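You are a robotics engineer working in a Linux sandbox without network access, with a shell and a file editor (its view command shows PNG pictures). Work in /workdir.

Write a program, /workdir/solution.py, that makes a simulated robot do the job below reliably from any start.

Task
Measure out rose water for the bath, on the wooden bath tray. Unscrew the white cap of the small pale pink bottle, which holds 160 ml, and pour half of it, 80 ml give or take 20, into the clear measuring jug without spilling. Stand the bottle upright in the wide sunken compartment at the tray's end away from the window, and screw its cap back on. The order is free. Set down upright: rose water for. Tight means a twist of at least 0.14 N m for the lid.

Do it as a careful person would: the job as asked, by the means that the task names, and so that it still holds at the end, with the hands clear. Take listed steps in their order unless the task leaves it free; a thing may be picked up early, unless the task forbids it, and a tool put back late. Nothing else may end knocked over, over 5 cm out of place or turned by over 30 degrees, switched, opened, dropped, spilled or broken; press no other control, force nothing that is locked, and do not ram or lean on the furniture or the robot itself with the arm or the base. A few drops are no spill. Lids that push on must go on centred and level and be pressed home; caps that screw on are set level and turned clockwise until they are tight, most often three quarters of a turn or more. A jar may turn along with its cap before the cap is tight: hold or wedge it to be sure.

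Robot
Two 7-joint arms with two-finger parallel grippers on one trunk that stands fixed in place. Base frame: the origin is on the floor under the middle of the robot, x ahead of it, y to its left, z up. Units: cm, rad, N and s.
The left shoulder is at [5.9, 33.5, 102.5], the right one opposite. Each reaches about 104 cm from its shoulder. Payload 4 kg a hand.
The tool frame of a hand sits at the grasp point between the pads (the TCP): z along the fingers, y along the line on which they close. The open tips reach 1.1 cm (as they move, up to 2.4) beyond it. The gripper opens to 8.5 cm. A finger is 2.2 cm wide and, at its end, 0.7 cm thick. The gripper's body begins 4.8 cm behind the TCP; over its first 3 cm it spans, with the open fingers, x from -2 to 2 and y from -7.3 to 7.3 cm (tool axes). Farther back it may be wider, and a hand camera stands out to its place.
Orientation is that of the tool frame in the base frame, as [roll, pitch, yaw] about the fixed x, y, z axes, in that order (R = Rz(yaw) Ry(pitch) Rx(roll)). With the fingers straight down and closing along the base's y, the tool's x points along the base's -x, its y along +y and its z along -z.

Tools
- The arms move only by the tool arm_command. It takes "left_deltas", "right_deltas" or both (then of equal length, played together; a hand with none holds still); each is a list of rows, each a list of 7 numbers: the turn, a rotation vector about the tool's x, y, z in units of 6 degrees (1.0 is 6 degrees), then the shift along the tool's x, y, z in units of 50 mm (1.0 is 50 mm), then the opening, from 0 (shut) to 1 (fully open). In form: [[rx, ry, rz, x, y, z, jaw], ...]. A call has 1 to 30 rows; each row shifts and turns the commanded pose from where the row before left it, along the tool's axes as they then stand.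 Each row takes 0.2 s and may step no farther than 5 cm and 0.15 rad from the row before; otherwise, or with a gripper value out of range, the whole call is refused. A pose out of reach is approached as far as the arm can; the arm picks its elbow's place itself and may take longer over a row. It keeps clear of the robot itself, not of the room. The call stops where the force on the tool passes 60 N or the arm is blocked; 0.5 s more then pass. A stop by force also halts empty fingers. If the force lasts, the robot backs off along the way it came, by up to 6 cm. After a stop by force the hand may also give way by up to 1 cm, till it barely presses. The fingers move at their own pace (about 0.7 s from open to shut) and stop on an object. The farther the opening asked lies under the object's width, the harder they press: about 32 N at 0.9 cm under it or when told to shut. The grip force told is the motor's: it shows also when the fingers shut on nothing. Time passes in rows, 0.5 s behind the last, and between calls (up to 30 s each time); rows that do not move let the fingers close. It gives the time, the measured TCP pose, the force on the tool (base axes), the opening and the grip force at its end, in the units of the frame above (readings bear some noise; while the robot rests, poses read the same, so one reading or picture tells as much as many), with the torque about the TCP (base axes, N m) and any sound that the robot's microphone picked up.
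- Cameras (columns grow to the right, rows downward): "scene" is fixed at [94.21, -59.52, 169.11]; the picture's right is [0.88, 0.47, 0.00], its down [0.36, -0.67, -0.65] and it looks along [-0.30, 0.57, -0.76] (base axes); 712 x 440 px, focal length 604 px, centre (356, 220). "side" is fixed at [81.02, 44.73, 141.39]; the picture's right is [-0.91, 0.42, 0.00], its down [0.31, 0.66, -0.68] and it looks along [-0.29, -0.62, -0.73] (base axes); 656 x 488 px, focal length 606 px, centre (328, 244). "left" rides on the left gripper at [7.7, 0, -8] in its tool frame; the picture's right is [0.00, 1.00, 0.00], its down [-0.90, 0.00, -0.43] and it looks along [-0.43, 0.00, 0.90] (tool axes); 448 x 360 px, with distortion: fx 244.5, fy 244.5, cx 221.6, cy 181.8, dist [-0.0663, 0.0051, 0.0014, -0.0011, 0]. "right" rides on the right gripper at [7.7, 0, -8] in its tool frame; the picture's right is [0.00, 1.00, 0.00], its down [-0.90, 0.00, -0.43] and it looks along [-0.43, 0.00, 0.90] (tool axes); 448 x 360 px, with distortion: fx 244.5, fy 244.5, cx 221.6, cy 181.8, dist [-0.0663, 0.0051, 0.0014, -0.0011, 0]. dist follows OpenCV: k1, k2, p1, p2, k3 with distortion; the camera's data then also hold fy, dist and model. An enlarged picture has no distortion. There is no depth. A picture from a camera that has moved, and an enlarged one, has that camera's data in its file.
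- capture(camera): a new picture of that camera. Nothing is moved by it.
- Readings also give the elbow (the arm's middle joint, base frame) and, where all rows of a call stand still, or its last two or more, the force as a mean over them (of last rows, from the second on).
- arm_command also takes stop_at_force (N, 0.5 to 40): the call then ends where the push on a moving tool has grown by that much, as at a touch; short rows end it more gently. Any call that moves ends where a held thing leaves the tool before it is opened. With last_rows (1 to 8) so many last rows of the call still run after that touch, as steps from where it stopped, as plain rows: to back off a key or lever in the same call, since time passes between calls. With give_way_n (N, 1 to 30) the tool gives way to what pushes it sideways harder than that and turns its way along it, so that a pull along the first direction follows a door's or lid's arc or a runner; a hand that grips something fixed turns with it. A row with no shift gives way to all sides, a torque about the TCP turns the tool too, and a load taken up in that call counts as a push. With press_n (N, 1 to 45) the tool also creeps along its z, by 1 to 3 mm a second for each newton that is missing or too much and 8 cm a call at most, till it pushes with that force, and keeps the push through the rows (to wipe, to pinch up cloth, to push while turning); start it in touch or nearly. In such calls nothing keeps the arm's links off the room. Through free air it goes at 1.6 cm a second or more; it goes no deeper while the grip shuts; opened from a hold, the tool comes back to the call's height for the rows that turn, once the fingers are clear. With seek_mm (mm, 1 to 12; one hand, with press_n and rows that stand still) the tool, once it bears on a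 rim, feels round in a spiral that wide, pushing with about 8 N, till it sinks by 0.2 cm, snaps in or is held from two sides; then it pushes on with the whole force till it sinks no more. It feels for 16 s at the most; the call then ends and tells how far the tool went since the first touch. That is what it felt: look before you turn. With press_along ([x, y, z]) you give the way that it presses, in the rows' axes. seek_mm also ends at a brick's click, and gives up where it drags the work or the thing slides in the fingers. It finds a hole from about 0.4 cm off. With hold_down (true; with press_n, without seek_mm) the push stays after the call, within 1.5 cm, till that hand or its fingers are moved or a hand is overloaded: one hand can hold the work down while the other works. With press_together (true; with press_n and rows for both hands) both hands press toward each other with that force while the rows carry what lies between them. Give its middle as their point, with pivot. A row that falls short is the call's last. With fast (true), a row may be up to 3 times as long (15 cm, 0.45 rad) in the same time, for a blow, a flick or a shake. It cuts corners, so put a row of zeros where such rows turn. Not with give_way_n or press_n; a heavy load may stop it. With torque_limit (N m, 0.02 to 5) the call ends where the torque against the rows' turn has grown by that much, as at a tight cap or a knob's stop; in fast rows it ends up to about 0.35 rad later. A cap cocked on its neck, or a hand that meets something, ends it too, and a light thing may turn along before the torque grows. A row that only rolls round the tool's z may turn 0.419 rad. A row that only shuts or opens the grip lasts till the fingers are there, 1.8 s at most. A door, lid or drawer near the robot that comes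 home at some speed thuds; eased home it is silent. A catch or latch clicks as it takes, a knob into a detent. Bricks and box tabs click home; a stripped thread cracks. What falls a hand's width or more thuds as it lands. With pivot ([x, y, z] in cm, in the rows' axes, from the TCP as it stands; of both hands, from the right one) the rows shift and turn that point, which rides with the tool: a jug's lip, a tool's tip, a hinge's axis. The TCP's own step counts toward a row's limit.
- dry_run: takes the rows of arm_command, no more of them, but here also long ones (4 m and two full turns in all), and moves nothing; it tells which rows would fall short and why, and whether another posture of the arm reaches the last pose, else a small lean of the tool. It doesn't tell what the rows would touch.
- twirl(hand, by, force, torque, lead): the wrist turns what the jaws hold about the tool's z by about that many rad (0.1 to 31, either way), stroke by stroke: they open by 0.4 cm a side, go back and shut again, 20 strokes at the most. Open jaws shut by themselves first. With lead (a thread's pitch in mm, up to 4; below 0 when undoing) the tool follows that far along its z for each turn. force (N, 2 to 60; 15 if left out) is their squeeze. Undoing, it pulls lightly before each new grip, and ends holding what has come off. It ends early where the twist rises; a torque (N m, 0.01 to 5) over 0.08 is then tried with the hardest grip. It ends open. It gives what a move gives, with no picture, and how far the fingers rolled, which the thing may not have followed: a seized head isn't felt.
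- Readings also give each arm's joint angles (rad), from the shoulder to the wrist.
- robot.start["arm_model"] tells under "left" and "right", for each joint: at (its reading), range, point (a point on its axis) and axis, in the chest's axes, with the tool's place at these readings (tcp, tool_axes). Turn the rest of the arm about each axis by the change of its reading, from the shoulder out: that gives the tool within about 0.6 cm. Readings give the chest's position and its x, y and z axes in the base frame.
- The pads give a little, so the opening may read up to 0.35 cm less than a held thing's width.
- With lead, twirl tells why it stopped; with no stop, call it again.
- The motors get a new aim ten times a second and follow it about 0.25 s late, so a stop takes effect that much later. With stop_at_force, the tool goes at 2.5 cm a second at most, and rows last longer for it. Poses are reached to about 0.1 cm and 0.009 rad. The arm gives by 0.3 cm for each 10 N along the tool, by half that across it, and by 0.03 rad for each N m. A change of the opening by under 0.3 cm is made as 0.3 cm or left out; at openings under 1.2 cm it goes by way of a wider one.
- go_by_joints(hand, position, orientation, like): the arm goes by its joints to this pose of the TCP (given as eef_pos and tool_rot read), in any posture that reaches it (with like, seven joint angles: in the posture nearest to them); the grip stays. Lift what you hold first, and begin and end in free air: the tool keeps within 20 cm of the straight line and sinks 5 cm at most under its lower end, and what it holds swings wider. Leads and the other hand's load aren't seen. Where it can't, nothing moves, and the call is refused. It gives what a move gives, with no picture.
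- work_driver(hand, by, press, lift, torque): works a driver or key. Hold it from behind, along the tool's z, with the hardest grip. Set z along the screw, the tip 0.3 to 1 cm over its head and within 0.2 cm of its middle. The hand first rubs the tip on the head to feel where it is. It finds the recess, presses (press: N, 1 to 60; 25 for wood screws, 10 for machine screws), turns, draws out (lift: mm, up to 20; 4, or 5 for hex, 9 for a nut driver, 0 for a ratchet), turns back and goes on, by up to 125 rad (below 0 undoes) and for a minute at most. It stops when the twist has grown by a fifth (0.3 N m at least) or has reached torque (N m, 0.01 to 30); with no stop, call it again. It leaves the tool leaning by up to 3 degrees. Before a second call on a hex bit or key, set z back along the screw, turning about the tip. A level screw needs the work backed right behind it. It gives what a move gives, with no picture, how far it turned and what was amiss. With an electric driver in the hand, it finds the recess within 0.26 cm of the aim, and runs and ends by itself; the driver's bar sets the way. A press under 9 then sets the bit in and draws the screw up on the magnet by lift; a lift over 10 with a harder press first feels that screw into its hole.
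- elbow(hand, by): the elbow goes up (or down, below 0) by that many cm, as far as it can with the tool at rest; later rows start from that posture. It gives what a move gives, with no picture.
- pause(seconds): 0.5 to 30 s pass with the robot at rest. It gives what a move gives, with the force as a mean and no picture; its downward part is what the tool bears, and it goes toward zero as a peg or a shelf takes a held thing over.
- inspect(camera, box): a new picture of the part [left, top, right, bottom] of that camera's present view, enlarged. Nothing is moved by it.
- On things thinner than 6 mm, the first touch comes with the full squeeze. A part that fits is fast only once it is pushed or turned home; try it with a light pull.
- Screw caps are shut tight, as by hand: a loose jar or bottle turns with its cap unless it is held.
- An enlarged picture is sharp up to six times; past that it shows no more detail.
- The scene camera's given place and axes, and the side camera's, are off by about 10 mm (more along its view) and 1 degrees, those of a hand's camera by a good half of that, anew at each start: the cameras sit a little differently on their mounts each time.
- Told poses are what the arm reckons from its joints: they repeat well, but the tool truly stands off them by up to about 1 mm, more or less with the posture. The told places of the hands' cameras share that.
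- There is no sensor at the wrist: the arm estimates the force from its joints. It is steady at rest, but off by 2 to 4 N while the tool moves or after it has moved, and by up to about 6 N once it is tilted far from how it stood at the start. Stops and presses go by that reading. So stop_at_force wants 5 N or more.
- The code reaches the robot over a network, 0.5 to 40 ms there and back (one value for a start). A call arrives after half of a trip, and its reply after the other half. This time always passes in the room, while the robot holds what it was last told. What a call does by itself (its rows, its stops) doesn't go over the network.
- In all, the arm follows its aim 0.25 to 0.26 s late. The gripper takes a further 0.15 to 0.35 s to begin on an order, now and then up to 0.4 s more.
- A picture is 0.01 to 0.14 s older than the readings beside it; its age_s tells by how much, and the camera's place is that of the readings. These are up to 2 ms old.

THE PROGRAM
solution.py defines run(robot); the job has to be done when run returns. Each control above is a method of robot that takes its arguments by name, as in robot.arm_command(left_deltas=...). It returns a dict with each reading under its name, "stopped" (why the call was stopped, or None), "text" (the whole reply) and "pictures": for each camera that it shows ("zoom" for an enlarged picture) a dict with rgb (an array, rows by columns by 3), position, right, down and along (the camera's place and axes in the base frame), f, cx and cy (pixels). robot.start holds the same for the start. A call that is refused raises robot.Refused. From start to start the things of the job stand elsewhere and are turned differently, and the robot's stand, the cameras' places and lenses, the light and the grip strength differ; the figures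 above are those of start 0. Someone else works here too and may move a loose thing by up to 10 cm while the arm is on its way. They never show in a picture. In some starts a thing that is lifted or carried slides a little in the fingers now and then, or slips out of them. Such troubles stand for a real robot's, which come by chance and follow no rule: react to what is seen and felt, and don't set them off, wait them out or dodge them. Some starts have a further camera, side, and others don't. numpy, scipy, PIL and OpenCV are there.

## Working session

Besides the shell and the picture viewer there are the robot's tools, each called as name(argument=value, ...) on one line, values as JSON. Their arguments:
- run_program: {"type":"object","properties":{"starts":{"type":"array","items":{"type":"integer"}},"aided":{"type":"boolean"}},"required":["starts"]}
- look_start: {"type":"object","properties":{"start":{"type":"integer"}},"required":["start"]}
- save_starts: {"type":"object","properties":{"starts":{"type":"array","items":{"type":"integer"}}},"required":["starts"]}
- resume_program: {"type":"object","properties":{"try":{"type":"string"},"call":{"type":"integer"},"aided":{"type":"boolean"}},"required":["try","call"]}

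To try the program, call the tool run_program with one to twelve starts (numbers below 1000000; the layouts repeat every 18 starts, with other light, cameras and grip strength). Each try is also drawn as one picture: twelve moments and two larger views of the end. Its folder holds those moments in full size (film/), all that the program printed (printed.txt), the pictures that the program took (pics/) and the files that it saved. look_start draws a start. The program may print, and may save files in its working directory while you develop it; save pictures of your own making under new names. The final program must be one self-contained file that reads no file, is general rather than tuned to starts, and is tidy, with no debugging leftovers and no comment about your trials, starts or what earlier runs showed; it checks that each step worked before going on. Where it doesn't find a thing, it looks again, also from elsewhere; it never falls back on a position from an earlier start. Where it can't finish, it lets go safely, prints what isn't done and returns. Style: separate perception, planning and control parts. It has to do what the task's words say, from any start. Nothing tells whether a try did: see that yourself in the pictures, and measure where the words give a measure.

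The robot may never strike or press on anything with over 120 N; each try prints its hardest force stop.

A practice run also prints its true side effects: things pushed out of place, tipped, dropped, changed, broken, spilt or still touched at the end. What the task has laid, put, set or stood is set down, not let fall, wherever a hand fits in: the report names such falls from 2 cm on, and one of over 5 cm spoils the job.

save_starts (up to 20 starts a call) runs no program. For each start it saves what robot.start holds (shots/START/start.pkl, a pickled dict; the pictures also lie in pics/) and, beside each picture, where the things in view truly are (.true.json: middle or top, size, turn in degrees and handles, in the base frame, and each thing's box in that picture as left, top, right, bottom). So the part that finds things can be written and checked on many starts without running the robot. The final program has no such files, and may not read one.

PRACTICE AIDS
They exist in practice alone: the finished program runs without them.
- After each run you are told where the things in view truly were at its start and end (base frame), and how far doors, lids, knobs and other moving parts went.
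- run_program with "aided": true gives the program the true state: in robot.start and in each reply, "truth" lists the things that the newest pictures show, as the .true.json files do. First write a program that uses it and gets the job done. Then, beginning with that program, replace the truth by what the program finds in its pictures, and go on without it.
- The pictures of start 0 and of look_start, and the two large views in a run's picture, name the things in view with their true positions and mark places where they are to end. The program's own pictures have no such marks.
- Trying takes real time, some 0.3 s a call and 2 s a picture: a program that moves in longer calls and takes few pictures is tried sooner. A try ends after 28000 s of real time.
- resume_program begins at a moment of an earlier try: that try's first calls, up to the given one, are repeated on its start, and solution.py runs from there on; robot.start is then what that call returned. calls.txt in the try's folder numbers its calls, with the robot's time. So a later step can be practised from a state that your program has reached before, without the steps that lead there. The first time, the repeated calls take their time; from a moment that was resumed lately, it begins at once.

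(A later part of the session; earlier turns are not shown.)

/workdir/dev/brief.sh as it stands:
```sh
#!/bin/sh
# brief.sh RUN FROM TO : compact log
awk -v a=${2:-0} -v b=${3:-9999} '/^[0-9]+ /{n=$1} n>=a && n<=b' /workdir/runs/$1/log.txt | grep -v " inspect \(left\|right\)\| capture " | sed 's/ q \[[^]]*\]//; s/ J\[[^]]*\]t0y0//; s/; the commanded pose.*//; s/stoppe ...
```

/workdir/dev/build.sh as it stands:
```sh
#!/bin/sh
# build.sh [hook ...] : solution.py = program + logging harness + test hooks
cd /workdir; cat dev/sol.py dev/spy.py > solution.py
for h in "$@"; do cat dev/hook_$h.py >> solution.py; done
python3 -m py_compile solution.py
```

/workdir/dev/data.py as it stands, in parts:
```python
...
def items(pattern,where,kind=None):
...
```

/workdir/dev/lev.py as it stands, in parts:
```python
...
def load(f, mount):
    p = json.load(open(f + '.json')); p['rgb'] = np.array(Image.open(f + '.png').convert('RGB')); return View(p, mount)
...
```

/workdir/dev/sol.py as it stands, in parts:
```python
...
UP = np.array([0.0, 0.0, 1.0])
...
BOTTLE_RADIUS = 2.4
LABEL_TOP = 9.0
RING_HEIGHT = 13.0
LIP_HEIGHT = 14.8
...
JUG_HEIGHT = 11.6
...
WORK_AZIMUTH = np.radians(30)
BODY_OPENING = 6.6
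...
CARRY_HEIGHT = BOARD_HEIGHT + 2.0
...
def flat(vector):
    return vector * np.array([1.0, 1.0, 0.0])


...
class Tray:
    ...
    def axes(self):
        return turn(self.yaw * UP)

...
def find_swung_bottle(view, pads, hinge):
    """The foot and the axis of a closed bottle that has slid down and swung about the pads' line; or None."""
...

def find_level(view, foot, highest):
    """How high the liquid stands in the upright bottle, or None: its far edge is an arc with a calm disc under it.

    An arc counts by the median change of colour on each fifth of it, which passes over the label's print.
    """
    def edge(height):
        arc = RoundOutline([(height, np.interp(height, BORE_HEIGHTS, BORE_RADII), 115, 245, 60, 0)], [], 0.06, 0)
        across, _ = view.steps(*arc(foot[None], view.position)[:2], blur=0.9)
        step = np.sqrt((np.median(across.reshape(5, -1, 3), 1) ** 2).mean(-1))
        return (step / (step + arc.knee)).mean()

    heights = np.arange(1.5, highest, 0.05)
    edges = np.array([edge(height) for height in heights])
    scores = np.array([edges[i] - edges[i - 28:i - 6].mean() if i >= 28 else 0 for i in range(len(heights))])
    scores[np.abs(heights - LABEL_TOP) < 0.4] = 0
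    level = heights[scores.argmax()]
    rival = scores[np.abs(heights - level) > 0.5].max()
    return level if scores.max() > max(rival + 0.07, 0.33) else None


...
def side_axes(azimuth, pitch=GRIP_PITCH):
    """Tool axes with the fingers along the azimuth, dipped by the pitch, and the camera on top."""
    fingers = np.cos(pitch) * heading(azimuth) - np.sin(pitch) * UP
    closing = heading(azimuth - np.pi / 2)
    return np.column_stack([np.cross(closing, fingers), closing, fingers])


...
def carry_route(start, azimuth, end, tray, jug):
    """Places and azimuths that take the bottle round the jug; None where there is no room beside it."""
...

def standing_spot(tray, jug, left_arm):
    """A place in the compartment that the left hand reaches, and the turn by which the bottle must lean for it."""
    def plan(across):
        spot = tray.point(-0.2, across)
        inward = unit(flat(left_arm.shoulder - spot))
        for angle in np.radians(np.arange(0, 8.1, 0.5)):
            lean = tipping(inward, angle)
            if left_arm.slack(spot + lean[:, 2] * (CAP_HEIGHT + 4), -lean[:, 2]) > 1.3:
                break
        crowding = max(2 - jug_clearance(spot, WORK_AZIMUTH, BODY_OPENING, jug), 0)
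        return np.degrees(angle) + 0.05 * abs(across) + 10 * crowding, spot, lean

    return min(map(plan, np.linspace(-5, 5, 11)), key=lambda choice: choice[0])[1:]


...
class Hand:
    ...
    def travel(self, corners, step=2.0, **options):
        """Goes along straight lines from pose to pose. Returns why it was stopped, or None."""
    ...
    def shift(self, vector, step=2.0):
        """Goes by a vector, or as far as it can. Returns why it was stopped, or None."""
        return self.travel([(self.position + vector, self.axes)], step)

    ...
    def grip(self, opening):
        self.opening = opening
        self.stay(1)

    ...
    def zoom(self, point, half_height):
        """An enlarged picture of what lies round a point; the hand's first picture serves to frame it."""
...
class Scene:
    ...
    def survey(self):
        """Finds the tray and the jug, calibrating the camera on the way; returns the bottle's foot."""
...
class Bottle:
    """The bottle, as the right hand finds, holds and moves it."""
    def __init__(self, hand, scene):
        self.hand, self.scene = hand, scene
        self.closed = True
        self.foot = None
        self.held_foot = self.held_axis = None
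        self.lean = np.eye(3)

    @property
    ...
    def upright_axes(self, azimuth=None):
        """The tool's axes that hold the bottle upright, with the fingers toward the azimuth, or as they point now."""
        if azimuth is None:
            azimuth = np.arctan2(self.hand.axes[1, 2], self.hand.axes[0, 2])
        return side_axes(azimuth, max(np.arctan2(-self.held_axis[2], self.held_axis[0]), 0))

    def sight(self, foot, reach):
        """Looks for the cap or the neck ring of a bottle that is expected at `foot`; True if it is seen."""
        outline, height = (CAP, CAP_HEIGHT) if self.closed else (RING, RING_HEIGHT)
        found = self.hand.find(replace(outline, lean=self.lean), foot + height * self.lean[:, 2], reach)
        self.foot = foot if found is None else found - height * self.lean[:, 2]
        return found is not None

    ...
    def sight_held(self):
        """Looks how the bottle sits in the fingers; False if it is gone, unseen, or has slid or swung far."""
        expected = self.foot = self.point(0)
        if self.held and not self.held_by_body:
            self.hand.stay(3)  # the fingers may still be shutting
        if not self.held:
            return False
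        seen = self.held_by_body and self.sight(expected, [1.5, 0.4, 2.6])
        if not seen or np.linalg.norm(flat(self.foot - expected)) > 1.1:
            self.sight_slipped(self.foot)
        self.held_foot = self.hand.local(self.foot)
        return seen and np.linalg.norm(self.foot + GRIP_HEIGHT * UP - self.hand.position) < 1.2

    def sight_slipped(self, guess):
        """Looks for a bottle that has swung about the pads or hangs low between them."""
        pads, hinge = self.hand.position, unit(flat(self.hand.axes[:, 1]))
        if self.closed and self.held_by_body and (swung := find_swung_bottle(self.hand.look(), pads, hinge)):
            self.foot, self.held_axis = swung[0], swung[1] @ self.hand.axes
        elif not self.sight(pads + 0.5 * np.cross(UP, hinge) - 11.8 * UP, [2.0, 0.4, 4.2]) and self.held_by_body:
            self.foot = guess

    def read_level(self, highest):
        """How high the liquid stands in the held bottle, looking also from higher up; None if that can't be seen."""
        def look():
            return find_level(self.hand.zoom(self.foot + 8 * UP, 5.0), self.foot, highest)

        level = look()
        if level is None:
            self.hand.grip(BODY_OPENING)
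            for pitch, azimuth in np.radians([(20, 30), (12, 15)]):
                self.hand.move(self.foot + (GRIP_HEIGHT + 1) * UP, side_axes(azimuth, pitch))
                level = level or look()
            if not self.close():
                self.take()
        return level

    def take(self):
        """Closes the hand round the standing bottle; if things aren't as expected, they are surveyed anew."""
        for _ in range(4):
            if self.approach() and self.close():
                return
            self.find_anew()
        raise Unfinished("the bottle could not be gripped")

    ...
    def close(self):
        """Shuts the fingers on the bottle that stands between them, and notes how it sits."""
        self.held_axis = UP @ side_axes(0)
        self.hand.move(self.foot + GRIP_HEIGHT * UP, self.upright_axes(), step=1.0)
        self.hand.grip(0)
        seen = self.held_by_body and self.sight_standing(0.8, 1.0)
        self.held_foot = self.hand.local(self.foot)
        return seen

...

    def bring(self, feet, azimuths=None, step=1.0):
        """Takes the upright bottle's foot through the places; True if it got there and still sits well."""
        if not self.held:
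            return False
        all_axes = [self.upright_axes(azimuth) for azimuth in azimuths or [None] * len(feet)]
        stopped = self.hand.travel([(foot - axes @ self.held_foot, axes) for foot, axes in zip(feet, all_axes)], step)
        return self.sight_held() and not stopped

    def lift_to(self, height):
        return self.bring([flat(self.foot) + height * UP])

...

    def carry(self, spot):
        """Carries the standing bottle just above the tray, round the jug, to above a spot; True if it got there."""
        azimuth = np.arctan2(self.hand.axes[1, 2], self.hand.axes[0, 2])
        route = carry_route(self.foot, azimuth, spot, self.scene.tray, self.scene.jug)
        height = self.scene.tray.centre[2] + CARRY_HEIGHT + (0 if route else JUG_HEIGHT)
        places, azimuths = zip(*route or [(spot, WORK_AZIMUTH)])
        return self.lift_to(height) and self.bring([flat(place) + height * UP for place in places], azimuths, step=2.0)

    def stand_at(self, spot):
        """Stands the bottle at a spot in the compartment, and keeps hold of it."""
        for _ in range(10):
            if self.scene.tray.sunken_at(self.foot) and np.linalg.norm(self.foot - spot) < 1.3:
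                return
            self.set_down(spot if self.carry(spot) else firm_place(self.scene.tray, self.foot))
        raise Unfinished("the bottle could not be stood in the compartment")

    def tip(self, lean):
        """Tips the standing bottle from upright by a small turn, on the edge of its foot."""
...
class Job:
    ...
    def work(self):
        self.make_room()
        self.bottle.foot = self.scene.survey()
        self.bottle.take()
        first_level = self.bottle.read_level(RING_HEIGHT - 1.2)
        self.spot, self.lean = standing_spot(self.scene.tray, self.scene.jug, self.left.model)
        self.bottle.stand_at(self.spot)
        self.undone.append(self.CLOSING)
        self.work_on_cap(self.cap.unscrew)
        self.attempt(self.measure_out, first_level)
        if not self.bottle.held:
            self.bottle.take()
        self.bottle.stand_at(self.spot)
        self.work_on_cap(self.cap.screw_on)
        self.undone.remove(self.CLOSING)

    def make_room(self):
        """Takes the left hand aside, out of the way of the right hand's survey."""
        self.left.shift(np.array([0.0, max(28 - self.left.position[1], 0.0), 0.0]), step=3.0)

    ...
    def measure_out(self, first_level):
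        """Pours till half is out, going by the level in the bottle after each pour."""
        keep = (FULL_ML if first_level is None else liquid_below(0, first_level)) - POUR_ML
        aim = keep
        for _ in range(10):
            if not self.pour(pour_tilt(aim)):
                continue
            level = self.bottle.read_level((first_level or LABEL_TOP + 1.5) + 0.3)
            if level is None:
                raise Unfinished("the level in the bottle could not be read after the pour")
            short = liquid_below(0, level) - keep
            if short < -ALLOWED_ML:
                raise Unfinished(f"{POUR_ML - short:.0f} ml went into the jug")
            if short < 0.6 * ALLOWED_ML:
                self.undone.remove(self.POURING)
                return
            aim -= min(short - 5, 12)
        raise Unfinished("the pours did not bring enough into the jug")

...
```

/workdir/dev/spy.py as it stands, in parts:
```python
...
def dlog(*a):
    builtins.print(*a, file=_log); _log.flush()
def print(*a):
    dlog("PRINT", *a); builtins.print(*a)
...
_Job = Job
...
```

View /tmp/v.png

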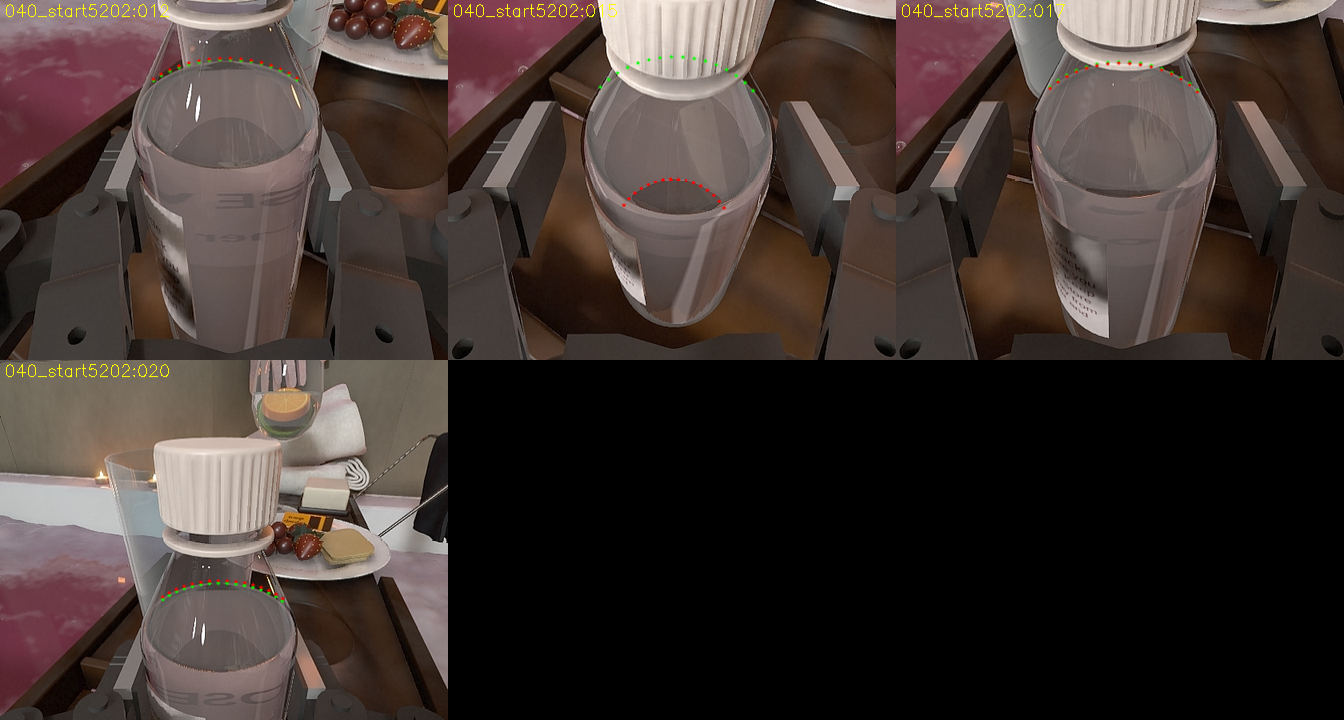

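```bash
cd /workdir; python3 - <<'EOF'
p='dev/sol.py'; s=open(p).read()
def sub(old,new):
    global s
    assert s.count(old)==1,(s.count(old),old)
    s=s.replace(old,new)
def between(a,b): return s[s.index(a):s.index(b,s.index(a))]
sub("LABEL_TOP = 9.0\n","LABEL_EDGES = (3.2, 9.0)\n")
sub("    scores[np.abs(heights - LABEL_TOP) < 0.4] = 0\n","    scores[np.abs(heights[:, None] - LABEL_EDGES).min(1) < 0.35] = 0\n")
sub(between("    def read_level(","    def take(self)"),'''    def read_level(self):
        """How high the liquid stands in the held bottle, looking also from farther back; None if that isn't seen."""
        def look():
            return find_level(self.hand.zoom(self.foot + 8 * UP, 5.0), self.foot)

        level = look()
        if level is None:
            self.hand.grip(BODY_OPENING)
            for _ in range(2):
                self.hand.shift(0.3 * UP - 1.5 * self.hand.axes[:, 2])
                level = level or look()
            if not self.close():
                self.take()
        return level

''')
sub("def find_level(view, foot, highest):","def find_level(view, foot):")
sub("    heights = np.arange(1.5, highest, 0.05)\n","    heights = np.arange(1.5, RING_HEIGHT - 1.2, 0.05)\n")
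sub("self.bottle.read_level(RING_HEIGHT - 1.2)","self.bottle.read_level()")
sub("self.bottle.read_level((first_level or LABEL_TOP + 1.5) + 0.3)","self.bottle.read_level()")
open(p,'w').write(s)
EOF
grep -n "LABEL_" dev/sol.py; awk 'length>120' dev/sol.py; cd dev; cat > lev4.py <<'EOF'
from data import *
D=pickle.load(open('/tmp/levdata.pkl','rb'))
R=[(find_level(v,f),t,n) for v,f,hi,t,n in D]
print([r for r in R if r[0] is None or abs(r[0]-r[1])>0.11], len(R))
print([find_level(d['view'],d['foot']) for d in items('040_*','read_level')])
EOF
python3 lev4.py
```

```text
24:LABEL_EDGES = (3.2, 9.0)
475:    scores[np.abs(heights[:, None] - LABEL_EDGES).min(1) < 0.35] = 0
[(np.float64(10.350000000000009), np.float64(10.500000000000007), '025_start2004:025'), (np.float64(10.300000000000008), np.float64(10.500000000000007), '027_start3030:025')] 136
[np.float64(10.450000000000008), None, np.float64(10.350000000000009), np.float64(10.500000000000007)]
```

```bash
cd /workdir; dev/build.sh
```

```text
(no output)
```

run_program(starts=[6300,6301,6302,6303,6304,6305,6306,6307,6308,6309,6310,6311], aided=true)

```text
start 6300: the program ran to its end; ended at 222 s after 98 calls; force stops 0; side effects: none; picture: runs/041_start6300/film.png
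truly, at the start (base frame, cm): rose water bottle middle [76.2, -3.7, 66.2], turned 140.0 degrees; measuring jug middle [81.2, 6.0, 64.6], turned 0.0 degrees; bath tray's end compartment top [68.0, 1.0, 57.0], turned -90.0 degrees; lid middle [76.2, -3.7, 73.1], turned 140.0 degrees
truly, at the end (base frame, cm): rose water bottle middle [67.5, 0.7, 64.4], turned 134.0 degrees; measuring jug middle [81.2, 6.0, 64.6], turned 0.0 degrees; bath tray's end compartment top [68.0, 1.0, 57.0], turned -90.0 degrees; lid middle [67.5, 0.7, 71.3], turned 154.0 degrees; strawberry middle [92.4, -2.4, 60.3], turned 70.0 degrees; bunch of grapes middle [93.8, 1.7, 60.9], turned -80.0 degrees; cheese slice middle [94.5, -6.3, 60.6], turned -78.0 degrees; cheese slice middle [94.5, -6.1, 60.2], turned -83.0 degrees; snack plate middle [94.8, -1.2, 59.8], turned -90.0 degrees; strawberry middle [97.0, -1.4, 60.3], turned -78.0 degrees
truly, parts that move: wire book rest turns from 0 (shut) to 35 (open) degrees: -0 at the start, -0 to -0 on the way, -0 at the end
Done.

start 6301: the program ran to its end; ended at 249 s after 117 calls; force stops 0; side effects: none; picture: runs/041_start6301/film.png
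truly, at the start (base frame, cm): rose water bottle middle [82.4, -3.0, 66.2], turned -166.0 degrees; measuring jug middle [86.2, 6.0, 64.6], turned 0.0 degrees; bath tray's end compartment top [73.0, 1.0, 57.0], turned -90.0 degrees
truly, at the end (base frame, cm): rose water bottle middle [72.1, 5.5, 64.4], turned 178.0 degrees; measuring jug middle [86.2, 6.0, 64.6], turned 0.0 degrees; bath tray's end compartment top [73.0, 1.0, 57.0], turned -90.0 degrees; lid middle [72.1, 5.5, 71.3], turned -162.0 degrees; strawberry middle [97.4, -2.4, 60.3], turned 70.0 degrees; bunch of grapes middle [98.8, 1.7, 60.9], turned -80.0 degrees; cheese slice middle [99.5, -6.2, 60.6], turned -78.0 degrees; cheese slice middle [99.5, -6.1, 60.2], turned -83.0 degrees; snack plate middle [99.8, -1.2, 59.8], turned -90.0 degrees; strawberry middle [102.0, -1.4, 60.3], turned -78.0 degrees
truly, parts that move: wire book rest turns from 0 (shut) to 35 (open) degrees: -0 at the start, -0 to -0 on the way, -0 at the end
Done.

start 6302: the program ran to its end; ended at 226 s after 99 calls; force stops 0; side effects: none; picture: runs/041_start6302/film.png
truly, at the start (base frame, cm): rose water bottle middle [77.6, -5.1, 66.2], turned -40.0 degrees; measuring jug middle [81.2, 6.0, 64.6], turned 0.0 degrees; bath tray's end compartment top [68.0, 1.0, 57.0], turned -90.0 degrees
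truly, at the end (base frame, cm): rose water bottle middle [67.5, 0.8, 64.4], turned -45.0 degrees; measuring jug middle [81.2, 6.0, 64.6], turned 0.0 degrees; bath tray's end compartment top [68.0, 1.0, 57.0], turned -90.0 degrees; lid middle [67.5, 0.8, 71.3], turned -24.0 degrees; strawberry middle [92.4, -2.4, 60.3], turned 70.0 degrees; bunch of grapes middle [93.8, 1.7, 60.9], turned -80.0 degrees; cheese slice middle [94.5, -6.2, 60.6], turned -78.0 degrees; cheese slice middle [94.5, -6.1, 60.2], turned -83.0 degrees; snack plate middle [94.8, -1.2, 59.8], turned -90.0 degrees; strawberry middle [97.0, -1.4, 60.3], turned -78.0 degrees
truly, parts that move: wire book rest turns from 0 (shut) to 35 (open) degrees: -0 at the start, -0 to -0 on the way, -0 at the end
Done.

start 6303: the program ran to its end; ended at 219 s after 99 calls; force stops 0; side effects: none; picture: runs/041_start6303/film.png
truly, at the start (base frame, cm): rose water bottle middle [83.5, -5.3, 66.2], turned 2.0 degrees; measuring jug middle [86.2, 6.0, 64.6], turned 0.0 degrees; bath tray's end compartment top [73.0, 1.0, 57.0], turned -90.0 degrees; lid middle [83.5, -5.3, 73.1], turned 2.0 degrees
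truly, at the end (base frame, cm): rose water bottle middle [72.6, 6.0, 64.4], turned 11.0 degrees; measuring jug middle [86.2, 6.0, 64.6], turned 0.0 degrees; bath tray's end compartment top [73.0, 1.0, 57.0], turned -90.0 degrees; lid middle [72.6, 6.0, 71.3], turned 30.0 degrees; strawberry middle [97.4, -2.4, 60.3], turned 70.0 degrees; bunch of grapes middle [98.8, 1.7, 60.9], turned -80.0 degrees; cheese slice middle [99.5, -6.3, 60.6], turned -78.0 degrees; cheese slice middle [99.5, -6.1, 60.2], turned -83.0 degrees; snack plate middle [99.8, -1.2, 59.8], turned -90.0 degrees; strawberry middle [102.0, -1.4, 60.3], turned -78.0 degrees
truly, parts that move: wire book rest turns from 0 (shut) to 35 (open) degrees: -0 at the start, -0 to -0 on the way, -0 at the end
Done.

start 6304: the program ran to its end; ended at 299 s after 146 calls; force stops 0; side effects: lime slice was pushed out of place; picture: runs/041_start6304/film.png
truly, at the start (base frame, cm): rose water bottle middle [74.6, 0.2, 66.2], turned -70.0 degrees; measuring jug middle [76.2, 11.0, 64.6], turned 0.0 degrees; bath tray's end compartment top [63.0, 6.0, 57.0], turned -90.0 degrees; lid middle [74.6, 0.2, 73.1], turned -70.0 degrees
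truly, at the end (base frame, cm): rose water bottle middle [62.5, 5.7, 64.4], turned -75.0 degrees; measuring jug middle [76.2, 11.0, 64.6], turned 0.0 degrees; bath tray's end compartment top [63.0, 6.0, 57.0], turned -90.0 degrees; lid middle [62.5, 5.7, 71.3], turned -34.0 degrees; strawberry middle [87.4, 2.6, 60.3], turned 70.0 degrees; bunch of grapes middle [88.8, 6.7, 60.9], turned -80.0 degrees; cheese slice middle [89.5, -1.2, 60.6], turned -79.0 degrees; cheese slice middle [89.4, -1.0, 60.2], turned -83.0 degrees; snack plate middle [89.8, 3.8, 59.8], turned -90.0 degrees; strawberry middle [91.9, 3.6, 60.3], turned -78.0 degrees
truly, parts that move: wire book rest turns from 0 (shut) to 35 (open) degrees: -0 at the start, -0 to -0 on the way, -0 at the end
Done.

start 6305: the program ran to its end; ended at 222 s after 99 calls; force stops 0; side effects: none; picture: runs/041_start6305/film.png
truly, at the start (base frame, cm): rose water bottle middle [84.1, -4.4, 66.2], turned 107.0 degrees; measuring jug middle [86.2, 6.0, 64.6], turned 0.0 degrees; bath tray's end compartment top [73.0, 1.0, 57.0], turned -90.0 degrees
truly, at the end (base frame, cm): rose water bottle middle [72.3, 5.7, 64.4], turned 105.0 degrees; measuring jug middle [86.2, 6.0, 64.6], turned 0.0 degrees; bath tray's end compartment top [73.0, 1.0, 57.0], turned -90.0 degrees; lid middle [72.3, 5.7, 71.3], turned 124.0 degrees; strawberry middle [97.4, -2.4, 60.3], turned 70.0 degrees; bunch of grapes middle [98.8, 1.7, 60.9], turned -80.0 degrees; cheese slice middle [99.5, -6.3, 60.6], turned -78.0 degrees; cheese slice middle [99.5, -6.1, 60.2], turned -83.0 degrees; snack plate middle [99.8, -1.2, 59.8], turned -90.0 degrees; strawberry middle [102.0, -1.4, 60.3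], turned -78.0 degrees
truly, parts that move: wire book rest turns from 0 (shut) to 35 (open) degrees: -0 at the start, -0 to -0 on the way, -0 at the end
Done.

start 6306: the program ran to its end; ended at 228 s after 99 calls; force stops 0; side effects: none; picture: runs/041_start6306/film.png
truly, at the start (base frame, cm): rose water bottle middle [76.8, -7.0, 66.2], turned 140.0 degrees; measuring jug middle [81.2, 6.0, 64.6], turned 0.0 degrees; bath tray's end compartment top [68.0, 1.0, 57.0], turned -90.0 degrees; lid middle [76.8, -7.0, 73.1], turned 140.0 degrees
truly, at the end (base frame, cm): rose water bottle middle [67.5, 0.9, 64.4], turned 136.0 degrees; measuring jug middle [81.2, 6.0, 64.6], turned 0.0 degrees; bath tray's end compartment top [68.0, 1.0, 57.0], turned -90.0 degrees; lid middle [67.5, 0.9, 71.3], turned 156.0 degrees; strawberry middle [92.4, -2.4, 60.3], turned 70.0 degrees; bunch of grapes middle [93.8, 1.7, 60.9], turned -80.0 degrees; cheese slice middle [94.5, -6.2, 60.6], turned -78.0 degrees; cheese slice middle [94.5, -6.1, 60.2], turned -83.0 degrees; snack plate middle [94.8, -1.2, 59.8], turned -90.0 degrees; strawberry middle [97.0, -1.4, 60.3], turned -78.0 degrees
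truly, parts that move: wire book rest turns from 0 (shut) to 35 (open) degrees: -0 at the start, -0 to -0 on the way, -0 at the end
Done.

start 6307: the program ran to its end; ended at 223 s after 101 calls; force stops 0; side effects: none; picture: runs/041_start6307/film.png
truly, at the start (base frame, cm): rose water bottle middle [75.6, -5.9, 66.2], turned 15.0 degrees; measuring jug middle [81.2, 6.0, 64.6], turned 0.0 degrees; bath tray's end compartment top [68.0, 1.0, 57.0], turned -90.0 degrees; lid middle [75.6, -5.9, 73.1], turned 15.0 degrees
truly, at the end (base frame, cm): rose water bottle middle [68.2, 1.3, 64.4], turned 15.0 degrees; measuring jug middle [81.2, 6.0, 64.6], turned 0.0 degrees; bath tray's end compartment top [68.0, 1.0, 57.0], turned -90.0 degrees; lid middle [68.2, 1.3, 71.3], turned 35.0 degrees; strawberry middle [92.4, -2.4, 60.3], turned 70.0 degrees; bunch of grapes middle [93.8, 1.7, 60.9], turned -80.0 degrees; cheese slice middle [94.5, -6.2, 60.6], turned -78.0 degrees; cheese slice middle [94.5, -6.1, 60.2], turned -83.0 degrees; snack plate middle [94.8, -1.2, 59.8], turned -90.0 degrees; strawberry middle [97.0, -1.4, 60.3], turned -78.0 degrees
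truly, parts that move: wire book rest turns from 0 (shut) to 35 (open) degrees: -0 at the start, -0 to -0 on the way, -0 at the end
Done.

start 6308: the program ran to its end; ended at 212 s after 98 calls; force stops 0; side effects: none; picture: runs/041_start6308/film.png
truly, at the start (base frame, cm): rose water bottle middle [81.0, -3.7, 66.2], turned -6.0 degrees; measuring jug middle [81.2, 6.0, 64.6], turned 0.0 degrees; bath tray's end compartment top [68.0, 1.0, 57.0], turned -90.0 degrees; lid middle [81.0, -3.7, 73.1], turned -6.0 degrees
truly, at the end (base frame, cm): rose water bottle middle [67.4, 0.8, 64.4], turned -14.0 degrees; measuring jug middle [81.2, 6.0, 64.6], turned 0.0 degrees; bath tray's end compartment top [68.0, 1.0, 57.0], turned -90.0 degrees; lid middle [67.4, 0.8, 71.3], turned 6.0 degrees; strawberry middle [92.4, -2.4, 60.3], turned 70.0 degrees; bunch of grapes middle [93.8, 1.7, 60.9], turned -80.0 degrees; cheese slice middle [94.5, -6.3, 60.6], turned -78.0 degrees; cheese slice middle [94.5, -6.1, 60.2], turned -83.0 degrees; snack plate middle [94.8, -1.2, 59.8], turned -90.0 degrees; strawberry middle [97.0, -1.4, 60.3], turned -78.0 degrees
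truly, parts that move: wire book rest turns from 0 (shut) to 35 (open) degrees: -0 at the start, -0 to -0 on the way, -0 at the end
Done.

start 6309: the program ran to its end; ended at 224 s after 99 calls; force stops 0; side effects: none; picture: runs/041_start6309/film.png
truly, at the start (base frame, cm): rose water bottle middle [85.6, -10.2, 66.2], turned -80.0 degrees; measuring jug middle [86.2, 1.0, 64.6], turned 0.0 degrees; bath tray's end compartment top [73.0, -4.0, 57.0], turned -90.0 degrees
truly, at the end (base frame, cm): rose water bottle middle [72.5, 0.7, 64.4], turned -76.0 degrees; measuring jug middle [86.2, 1.0, 64.6], turned 0.0 degrees; bath tray's end compartment top [73.0, -4.0, 57.0], turned -90.0 degrees; lid middle [72.5, 0.7, 71.3], turned -57.0 degrees; strawberry middle [97.4, -7.4, 60.3], turned 70.0 degrees; bunch of grapes middle [98.8, -3.3, 60.9], turned -80.0 degrees; cheese slice middle [99.5, -11.3, 60.6], turned -78.0 degrees; cheese slice middle [99.5, -11.1, 60.2], turned -83.0 degrees; snack plate middle [99.8, -6.2, 59.8], turned -90.0 degrees; strawberry middle [102.0, -6.4, 60.3], turned -78.0 degrees
truly, parts that move: wire book rest turns from 0 (shut) to 35 (open) degrees: -0 at the start, -0 to -0 on the way, -0 at the end
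Done.

start 6310: the program ran to its end; ended at 214 s after 98 calls; force stops 0; side effects: none; picture: runs/041_start6310/film.png
truly, at the start (base frame, cm): rose water bottle middle [85.0, -7.0, 66.2], turned 46.0 degrees; measuring jug middle [86.2, 6.0, 64.6], turned 0.0 degrees; bath tray's end compartment top [73.0, 1.0, 57.0], turned -90.0 degrees; lid middle [85.0, -7.0, 73.1], turned 46.0 degrees
truly, at the end (base frame, cm): rose water bottle middle [73.2, 6.4, 64.4], turned 45.0 degrees; measuring jug middle [86.2, 6.0, 64.6], turned 0.0 degrees; bath tray's end compartment top [73.0, 1.0, 57.0], turned -90.0 degrees; lid middle [73.2, 6.4, 71.3], turned 73.0 degrees; strawberry middle [97.4, -2.4, 60.3], turned 70.0 degrees; bunch of grapes middle [98.8, 1.7, 60.9], turned -80.0 degrees; cheese slice middle [99.5, -6.3, 60.6], turned -78.0 degrees; cheese slice middle [99.5, -6.1, 60.2], turned -83.0 degrees; snack plate middle [99.8, -1.2, 59.8], turned -90.0 degrees; strawberry middle [102.0, -1.4, 60.3], turned -78.0 degrees
truly, parts that move: wire book rest turns from 0 (shut) to 35 (open) degrees: -0 at the start, -0 to -0 on the way, -0 at the end
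Done.

start 6311: the program ran to its end; ended at 224 s after 101 calls; force stops 0; side effects: none; picture: runs/041_start6311/film.png
truly, at the start (base frame, cm): rose water bottle middle [80.3, -11.3, 66.2], turned -16.0 degrees; measuring jug middle [81.2, 1.0, 64.6], turned 0.0 degrees; bath tray's end compartment top [68.0, -4.0, 57.0], turned -90.0 degrees; lid middle [80.3, -11.3, 73.1], turned -16.0 degrees
truly, at the end (base frame, cm): rose water bottle middle [67.5, -3.1, 64.4], turned -15.0 degrees; measuring jug middle [81.2, 1.0, 64.6], turned 0.0 degrees; bath tray's end compartment top [68.0, -4.0, 57.0], turned -90.0 degrees; lid middle [67.5, -3.1, 71.3], turned -10.0 degrees; strawberry middle [92.4, -7.4, 60.3], turned 70.0 degrees; bunch of grapes middle [93.8, -3.3, 60.9], turned -80.0 degrees; cheese slice middle [94.5, -11.2, 60.6], turned -78.0 degrees; cheese slice middle [94.5, -11.1, 60.2], turned -83.0 degrees; snack plate middle [94.8, -6.2, 59.8], turned -90.0 degrees; strawberry middle [97.0, -6.4, 60.3], turned -78.0 degrees
truly, parts that move: wire book rest turns from 0 (shut) to 35 (open) degrees: -0 at the start, -0 to -0 on the way, -0 at the end
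Done.
```

```bash
cd /workdir; python3 dev/events.py '041_*' | cut -c1-170
```

```text
041_start6300 98 calls ml ['162', '83'] rolled ['-5.0', '4.74']
      86 press/seek
041_start6301 117 calls ml ['160', '78'] rolled ['-5.0', '4.74']
      18 JUG 0.35 REJECTED
      105 press/seek
041_start6302 99 calls ml ['162', '80'] rolled ['-5.0', '4.74']
      86 press/seek
041_start6303 99 calls ml ['162', '80'] rolled ['-5.0', '4.31']
      86 press/seek
041_start6304 146 calls ml ['163', '79'] rolled ['-5.4', '4.76']
      29 stand_at>carry>bring slide [ 1.2  0.7 -1.9] tilt 0>36
      30 CAP 0.26 REJECTED
      32 d_at>set_down>lower>bring slide [-0.8 -0.5 -0.4] tilt 36>11
      47 JUG 0.30 REJECTED
      102 easure_out>pour>hop>swing cap slide 1.6>1.4 tilt 29
      130 screw_on>set_on_neck>move cap slide 1.4>1.2 tilt 0
      133 press/seek
041_start6305 99 calls ml ['163', '82'] rolled ['-5.0', '4.74']
      86 press/seek
041_start6306 99 calls ml ['162', '82'] rolled ['-5.0', '4.74']
      86 press/seek
041_start6307 101 calls ml ['162', '80'] rolled ['-5.0', '4.74']
      69 pour>set_down>lower>bring slide [-0.1 -0.1 -0.5] tilt 0>2
      88 press/seek
041_start6308 98 calls ml ['162', '80'] rolled ['-5.0', '4.74']
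      86 press/seek
041_start6309 99 calls ml ['162', '85'] rolled ['-5.0', '4.32']
      86 press/seek
041_start6310 98 calls ml ['162', '82'] rolled ['-5.0', '4.74']
      58 re_out>pour>lift_to>bring slide [-0.1  0.  -0.7] tilt 0>3
      83 screw_on>set_on_neck>move cap slide 1.7>1.5 tilt 1
      86 press/seek
041_start6311 101 calls ml ['162', '81'] rolled ['-4.8', '4.74']
      55 easure_out>pour>hop>swing cap slide 1.5>1.3 tilt 30
      86 screw_on>set_on_neck>move cap slide 1.3>1.1 tilt 0
      88 press/seek
```

```bash
cd /workdir; dev/brief.sh 041_start6304 24 70 200; python3 - <<'EOF'
import pickle,glob
for f in sorted(glob.glob('runs/041_start6304/p[0-9][0-9][0-9].pkl')):
    d=pickle.load(open(f,'rb'))
    for t in d.get('truth') or []:
        if 'lime' in t['name']: print(f[-7:-4],t['name'],t['centre'],t['yaw'],t['tilt'])
EOF
```

```text
24 t49.7 take>close>grip>stay right [74.55, 0.2, 66.48] w 4.67 F [-2.5, 2.0, -1.3]  B[74.6, 0.2, 66.2]t0y-69 L[74.6, 0.2, 73.1]t0y-69 
    search CAP [74.5   0.22 73.94] off [-0.02 -0.03  0.11] score 0.65  0.2s
    level 10.500000000000007 163 ml
27 t50.9 stand_at>carry>lift_to>bring right [74.49, 0.17, 68.4] w 4.67 F [-2.0, 3.0, -3.3]  B[74.5, 0.2, 68.1]t0y-69 L[74.5, 0.1, 75.0]t0y-69 
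    search CAP [74.46  0.21 75.87] off [-0.01 -0.    0.01] score 0.60  0.2s
29 t56.0 stand_at>carry>bring right [62.85, 5.96, 68.35] w 4.6 F [-2.4, 1.8, -1.3]  B[64.1, 6.7, 66.1]t36y-73 L[60.6, 4.7, 71.8]t36y-73 
    search CAP [64.29  6.47 74.31] off [ 1.47  0.5  -1.51] score 0.26 REJECTED 0.2s
    search SWUNG [-0.96 -0.43  5.09  0.43] off [-0.78 -0.33 -0.91  0.28] score 0.88  0.5s
32 t59.7 stand_at>set_down>lower>bring right [64.15, 8.07, 70.65] w 4.6 F [-1.3, 1.1, -3.3]  B[64.6, 8.3, 68.0]t11y-75 L[63.4, 7.6, 74.8]t11y-75 
    search CAP [63.26  7.61 75.71] off [ 0.03 -0.07 -0.03] score 0.69  0.3s
34 t62.9 stand_at>set_down>lower>feel_toward right [64.07, 8.12, 68.74] w 4.6 F [-2.3, 2.7, -0.9]  B[64.5, 8.3, 66.1]t11y-75 L[63.3, 7.7, 72.9]t11y-75 ["stop 12 (right hand): the force on the tool cha
    search CAP [63.12  7.68 73.83] off [-0.06  0.02  0.03] score 0.70  0.3s
36 t64.7 stand_at>set_down>lower>bring right [63.24, 8.12, 70.76] w 4.6 F [-1.8, 2.7, -3.0]  B[63.6, 8.3, 68.1]t11y-75 L[62.5, 7.7, 75.0]t11y-75 
    search CAP [62.34  7.7  75.87] off [0.1  0.06 0.01] score 0.71  0.3s
38 t69.7 stand_at>set_down>lower>feel_toward right [63.17, 8.06, 67.21] w 4.6 F [-1.1, 0.2, -1.0]  B[63.6, 8.3, 64.6]t11y-75 L[62.4, 7.6, 71.4]t11y-75 ["stop 21 (right hand): the force on the tool cha
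    search CAP [62.3   7.62 72.35] off [ 0.03 -0.02  0.03] score 0.73  0.3s
40 t71.1 stand_at>set_down>grip>stay right [63.18, 8.06, 67.21] w 6.65 F [-0.8, 0.3, -1.2]  B[64.7, 9.0, 64.4]t1y-75 L[64.7, 9.0, 71.4]t1y-75 
41 t72.4 stand_at>set_down>stay right [63.17, 8.06, 67.21] w 6.65 F [-0.7, 0.1, -1.2]  B[64.8, 9.0, 64.4]t0y-75 L[64.8, 9.0, 71.3]t0y-75 
    search CAP [63.18  7.86 70.84] off [ 0.88  0.25 -1.2 ] score 0.48  0.4s
43 t73.5 stand_at>set_down>let_go>grip>stay right [63.18, 8.06, 67.21] w 6.65 F [-0.8, 0.2, -1.3]  B[64.8, 9.0, 64.4]t0y-75 L[64.8, 9.0, 71.3]t0y-75 
44 t75.4 stand_at>set_down>let_go>shift right [52.59, 1.99, 67.19] w 6.65 F [-1.8, 1.5, -0.9]  B[64.8, 9.0, 64.4]t0y-75 L[64.8, 9.0, 71.3]t0y-75 
45 t76.7 stand_at>set_down>take>approach>move right [52.97, 1.97, 66.13] w 6.65 F [-2.1, 1.7, 0.0]  B[64.8, 9.0, 64.4]t0y-75 L[64.8, 9.0, 71.3]t0y-75 
    search CAP [65.18  9.39 72.1 ] off [2.   1.52 0.06] score 0.55  0.4s
    search JUG [73.43 10.37 59.76] off [-1.44 -0.58  0.9 ] score 0.30 REJECTED 0.1s
48 t78.0 stand_at>set_down>take>find_anew>let_go>grip>stay right [52.97, 1.95, 66.09] w 6.65 F [-2.4, 1.6, -0.2]  B[64.8, 9.0, 64.4]t0y-75 L[64.8, 9.0, 71.3]t0y-75 
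49 t78.7 stand_at>set_down>take>find_anew>let_go>shift right [52.98, 1.95, 66.09] w 6.65 F [-2.3, 1.5, -0.2]  B[64.8, 9.0, 64.4]t0y-75 L[64.8, 9.0, 71.3]t0y-75 
50 t81.1 stand_at>set_down>take>find_anew>find_things>move right [54.34, -5.25, 74.67] w 6.65 F [-3.1, 2.8, -0.8]  B[64.8, 9.0, 64.4]t0y-75 L[64.8, 9.0, 71.3]t0y-75 
51 t89.4 stand_at>set_down>take>find_anew>find_things>look_from_all_sides>swing>swing right [67.39, 4.1, 89.27] w 6.65 F [-1.1, 1.4, -1.0]  B[64.8, 9.0, 64.4]t0y-75 L[64.8, 9.0, 71.3]t0y-75 
53 t97.5 stand_at>set_down>take>find_anew>find_things>look_from_all_sides>swing>swing right [69.16, -3.64, 86.32] w 6.65 F [-2.1, 1.7, -0.4]  B[64.8, 9.0, 64.4]t0y-75 L[64.8, 9.0, 71.3]t0y-75 
55 t103.2 stand_at>set_down>take>find_anew>find_things>look_from_all_sides>swing>swing right [60.64, -7.31, 82.53] w 6.65 F [-1.7, 0.6, 0.0]  B[64.8, 9.0, 64.4]t0y-75 L[64.8, 9.0, 71.3]t0y-75 
57 t108.5 stand_at>set_down>take>find_anew>find_things>look_from_all_sides>swing>swing right [55.51, 2.62, 79.62] w 6.65 F [-1.1, 2.0, -1.0]  B[64.8, 9.0, 64.4]t0y-75 L[64.8, 9.0, 71.3]t0y-75 
59 t110.6 stand_at>set_down>take>find_anew>find_things>look_from_all_sides>swing>swing right [59.03, -12.63, 85.39] w 6.65 F [-1.9, 2.3, 0.0]  B[64.8, 9.0, 64.4]t0y-75 L[64.8, 9.0, 71.3]t0y-75 
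61 t112.1 stand_at>set_down>take>find_anew>find_things>look_from_all_sides>swing>swing right [67.97, -1.5, 86.98] w 6.65 F [-2.2, 1.7, -0.6]  B[64.8, 9.0, 64.4]t0y-75 L[64.8, 9.0, 71.3]t0y-75 
63 t114.8 stand_at>set_down>take>find_anew>find_things>look_from_all_sides>swing>swing right [54.47, -5.32, 74.77] w 6.65 F [-2.4, 2.2, -1.1]  B[64.8, 9.0, 64.4]t0y-75 L[64.8, 9.0, 71.3]t0y-75 
    search JUG [74.82 10.93 59.02] off [-0.12  4.89  0.28] score 0.56  0.9s
    search CAP_AFAR [64.65  9.03 72.09] off [-8.29  3.   -0.84] score 0.63  0.8s
65 t118.4 stand_at>set_down>take>approach>move right [54.39, 3.1, 66.11] w 6.65 F [-2.6, 3.3, -1.6]  B[64.8, 9.0, 64.4]t0y-75 L[64.8, 9.0, 71.3]t0y-75 
    search CAP [64.82  9.07 72.13] off [0.17 0.03 0.09] score 0.54  0.4s
67 t120.2 stand_at>set_down>take>approach>move right [59.72, 6.08, 65.51] w 6.65 F [-1.9, 2.0, -0.3]  B[64.8, 9.0, 64.4]t0y-75 L[64.8, 9.0, 71.3]t0y-75 
    search CAP [64.81  9.08 72.15] off [-0.01  0.01  0.11] score 0.51  0.3s
69 t121.6 stand_at>set_down>take>approach>move right [64.74, 9.05, 64.68] w 6.65 F [-2.4, 2.4, 1.0]  B[64.8, 9.0, 64.4]t0y-75 L[64.8, 9.0, 71.3]t0y-75 
    search CAP [64.77  9.04 72.18] off [-0.04 -0.04  0.14] score 0.64  0.3s
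003 lime slice [106.3, 7.6, 72.1] -95.0 55
013 lime slice [106.3, 7.6, 72.1] -95.0 55
052 lime slice [105.3, 7.6, 72.9] -101.0 6
054 lime slice [105.3, 7.6, 72.9] -101.0 6
062 lime slice [105.3, 7.6, 72.9] -101.0 6
106 lime slice [105.3, 7.6, 72.9] -101.0 6
108 lime slice [105.3, 7.6, 72.9] -101.0 6
109 lime slice [105.3, 7.6, 72.9] -101.0 6
113 lime slice [105.3, 7.6, 72.9] -101.0 6
115 lime slice [105.3, 7.6, 72.9] -101.0 6
```

View /workdir/runs/041_start6304/film.png

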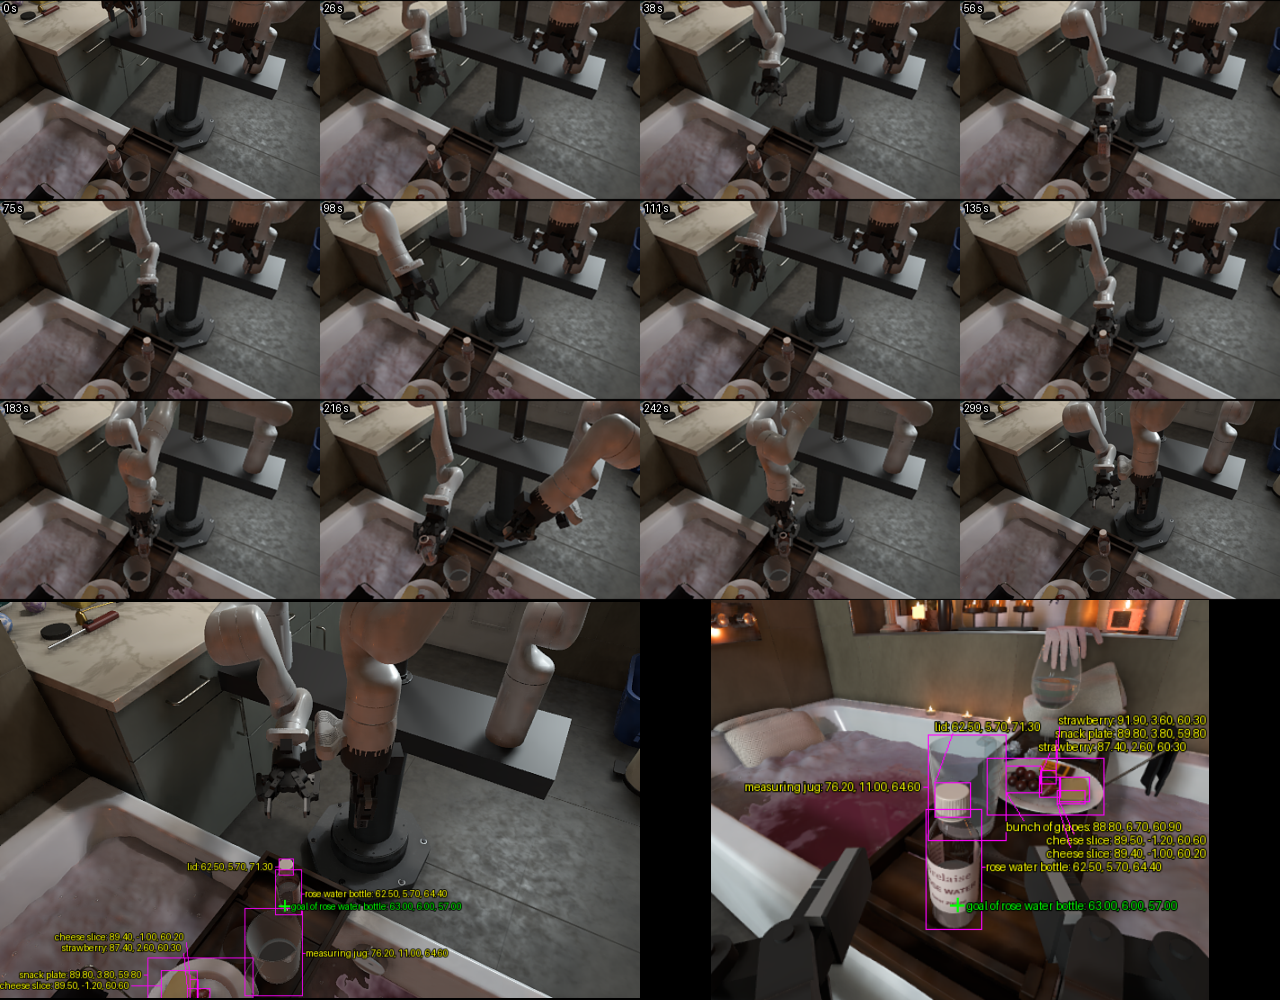

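```bash
cd /workdir; python3 - <<'EOF'
p='dev/sol.py'; s=open(p).read()
def sub(old,new):
    global s
    assert s.count(old)==1,(s.count(old),old)
    s=s.replace(old,new)
def between(a,b): return s[s.index(a):s.index(b,s.index(a))]
sub('''        self.held_foot = self.held_axis = None
''','''        self.held_foot = self.held_axis = None
        self.swung = False
''')
sub("seen = self.held_by_body and self.sight(expected, [1.5, 0.4, 2.6])","seen = self.held_by_body and not self.swung and self.sight(expected, [1.5, 0.4, 2.6])")
sub('''        if self.closed and self.held_by_body and (swung := find_swung_bottle(self.hand.look(), pads, hinge)):
            self.foot, self.held_axis = swung[0], swung[1] @ self.hand.axes
''','''        if self.closed and self.held_by_body and (found := find_swung_bottle(self.hand.look(), pads, hinge)):
            self.foot, self.held_axis, self.swung = found[0], found[1] @ self.hand.axes, True
''')
sub('''        self.held_axis = UP @ side_axes(0)
''','''        self.held_axis, self.swung = UP @ side_axes(0), False
''')
sub(between("    def bring(","    def lift_to("),'''    def bring(self, feet, azimuths=None, step=1.0, **options):
        """Takes the upright bottle's foot through the places; True if it got there and still sits well."""
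        if not self.held:
            return False
        all_axes = [self.upright_axes(azimuth) for azimuth in azimuths or [None] * len(feet)]
        poses = [(foot - axes @ self.held_foot, axes) for foot, axes in zip(feet, all_axes)]
        stopped = self.hand.travel(poses, step, **options)
        return self.sight_held() and not stopped

''')
sub(between("    def carry(","    def stand_at("),'''    def carry(self, spot):
        """Carries the standing bottle just above the tray, round the jug, to above a spot; True if it got there.

        It goes in short legs and stops at any drag, so that a bottle that slides down is not pulled over the board.
        """
        azimuth = np.arctan2(self.hand.axes[1, 2], self.hand.axes[0, 2])
        route = carry_route(self.foot, azimuth, spot, self.scene.tray, self.scene.jug)
        height = self.scene.tray.centre[2] + CARRY_HEIGHT + (0 if route else JUG_HEIGHT)
        if not self.lift_to(height):
            return False
        for leg in in_legs(route or [(spot, WORK_AZIMUTH)], 3.0):
            places, azimuths = zip(*leg)
            if not self.bring([flat(place) + height * UP for place in places], azimuths, stop_at_force=9):
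                return False
        return True

''')
sub('''def standing_spot(''','''def in_legs(route, length):
    """The route's stops in groups that each cover about the length."""
    places = np.array([place for place, _ in route])
    covered = np.append(0, np.linalg.norm(np.diff(places, axis=0), axis=1).cumsum())
    numbers = covered // (length + 0.01) if covered[-1] == 0 else covered * np.ceil(covered[-1] / length) // (covered[-1] + 0.01)
    return [[stop for stop, own in zip(route, numbers) if own == number] for number in np.unique(numbers)]


def standing_spot(''')
sub("    numbers = covered // (length + 0.01) if covered[-1] == 0 else covered * np.ceil(covered[-1] / length) // (covered[-1] + 0.01)\n",
    "    numbers = covered * np.ceil(covered[-1] / length) // (covered[-1] + 0.01)\n")
open(p,'w').write(s)
EOF
awk 'length>120' dev/sol.py
cat > dev/hook_drag.py <<'EOF'

_bring = Bottle.bring
_once = {"drag": True}
def _drag(self, feet, azimuths=None, step=1.0, **o):
    if o and _once.pop("drag", False):
        dlog("HOOK drag"); self.hand.grip(5.2); self.hand.grip(0)
    return _bring(self, feet, azimuths, step, **o)
Bottle.bring = _drag
EOF
cat > dev/hook_first.py <<'EOF'

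def _first(self):
    self.make_room()
    self.bottle.foot = self.scene.survey()
    self.bottle.take()
    self.spot, self.lean = standing_spot(self.scene.tray, self.scene.jug, self.left.model)
    self.bottle.stand_at(self.spot)
_Job.work = _first
EOF
dev/build.sh drag first
```

```text
(no output)
```

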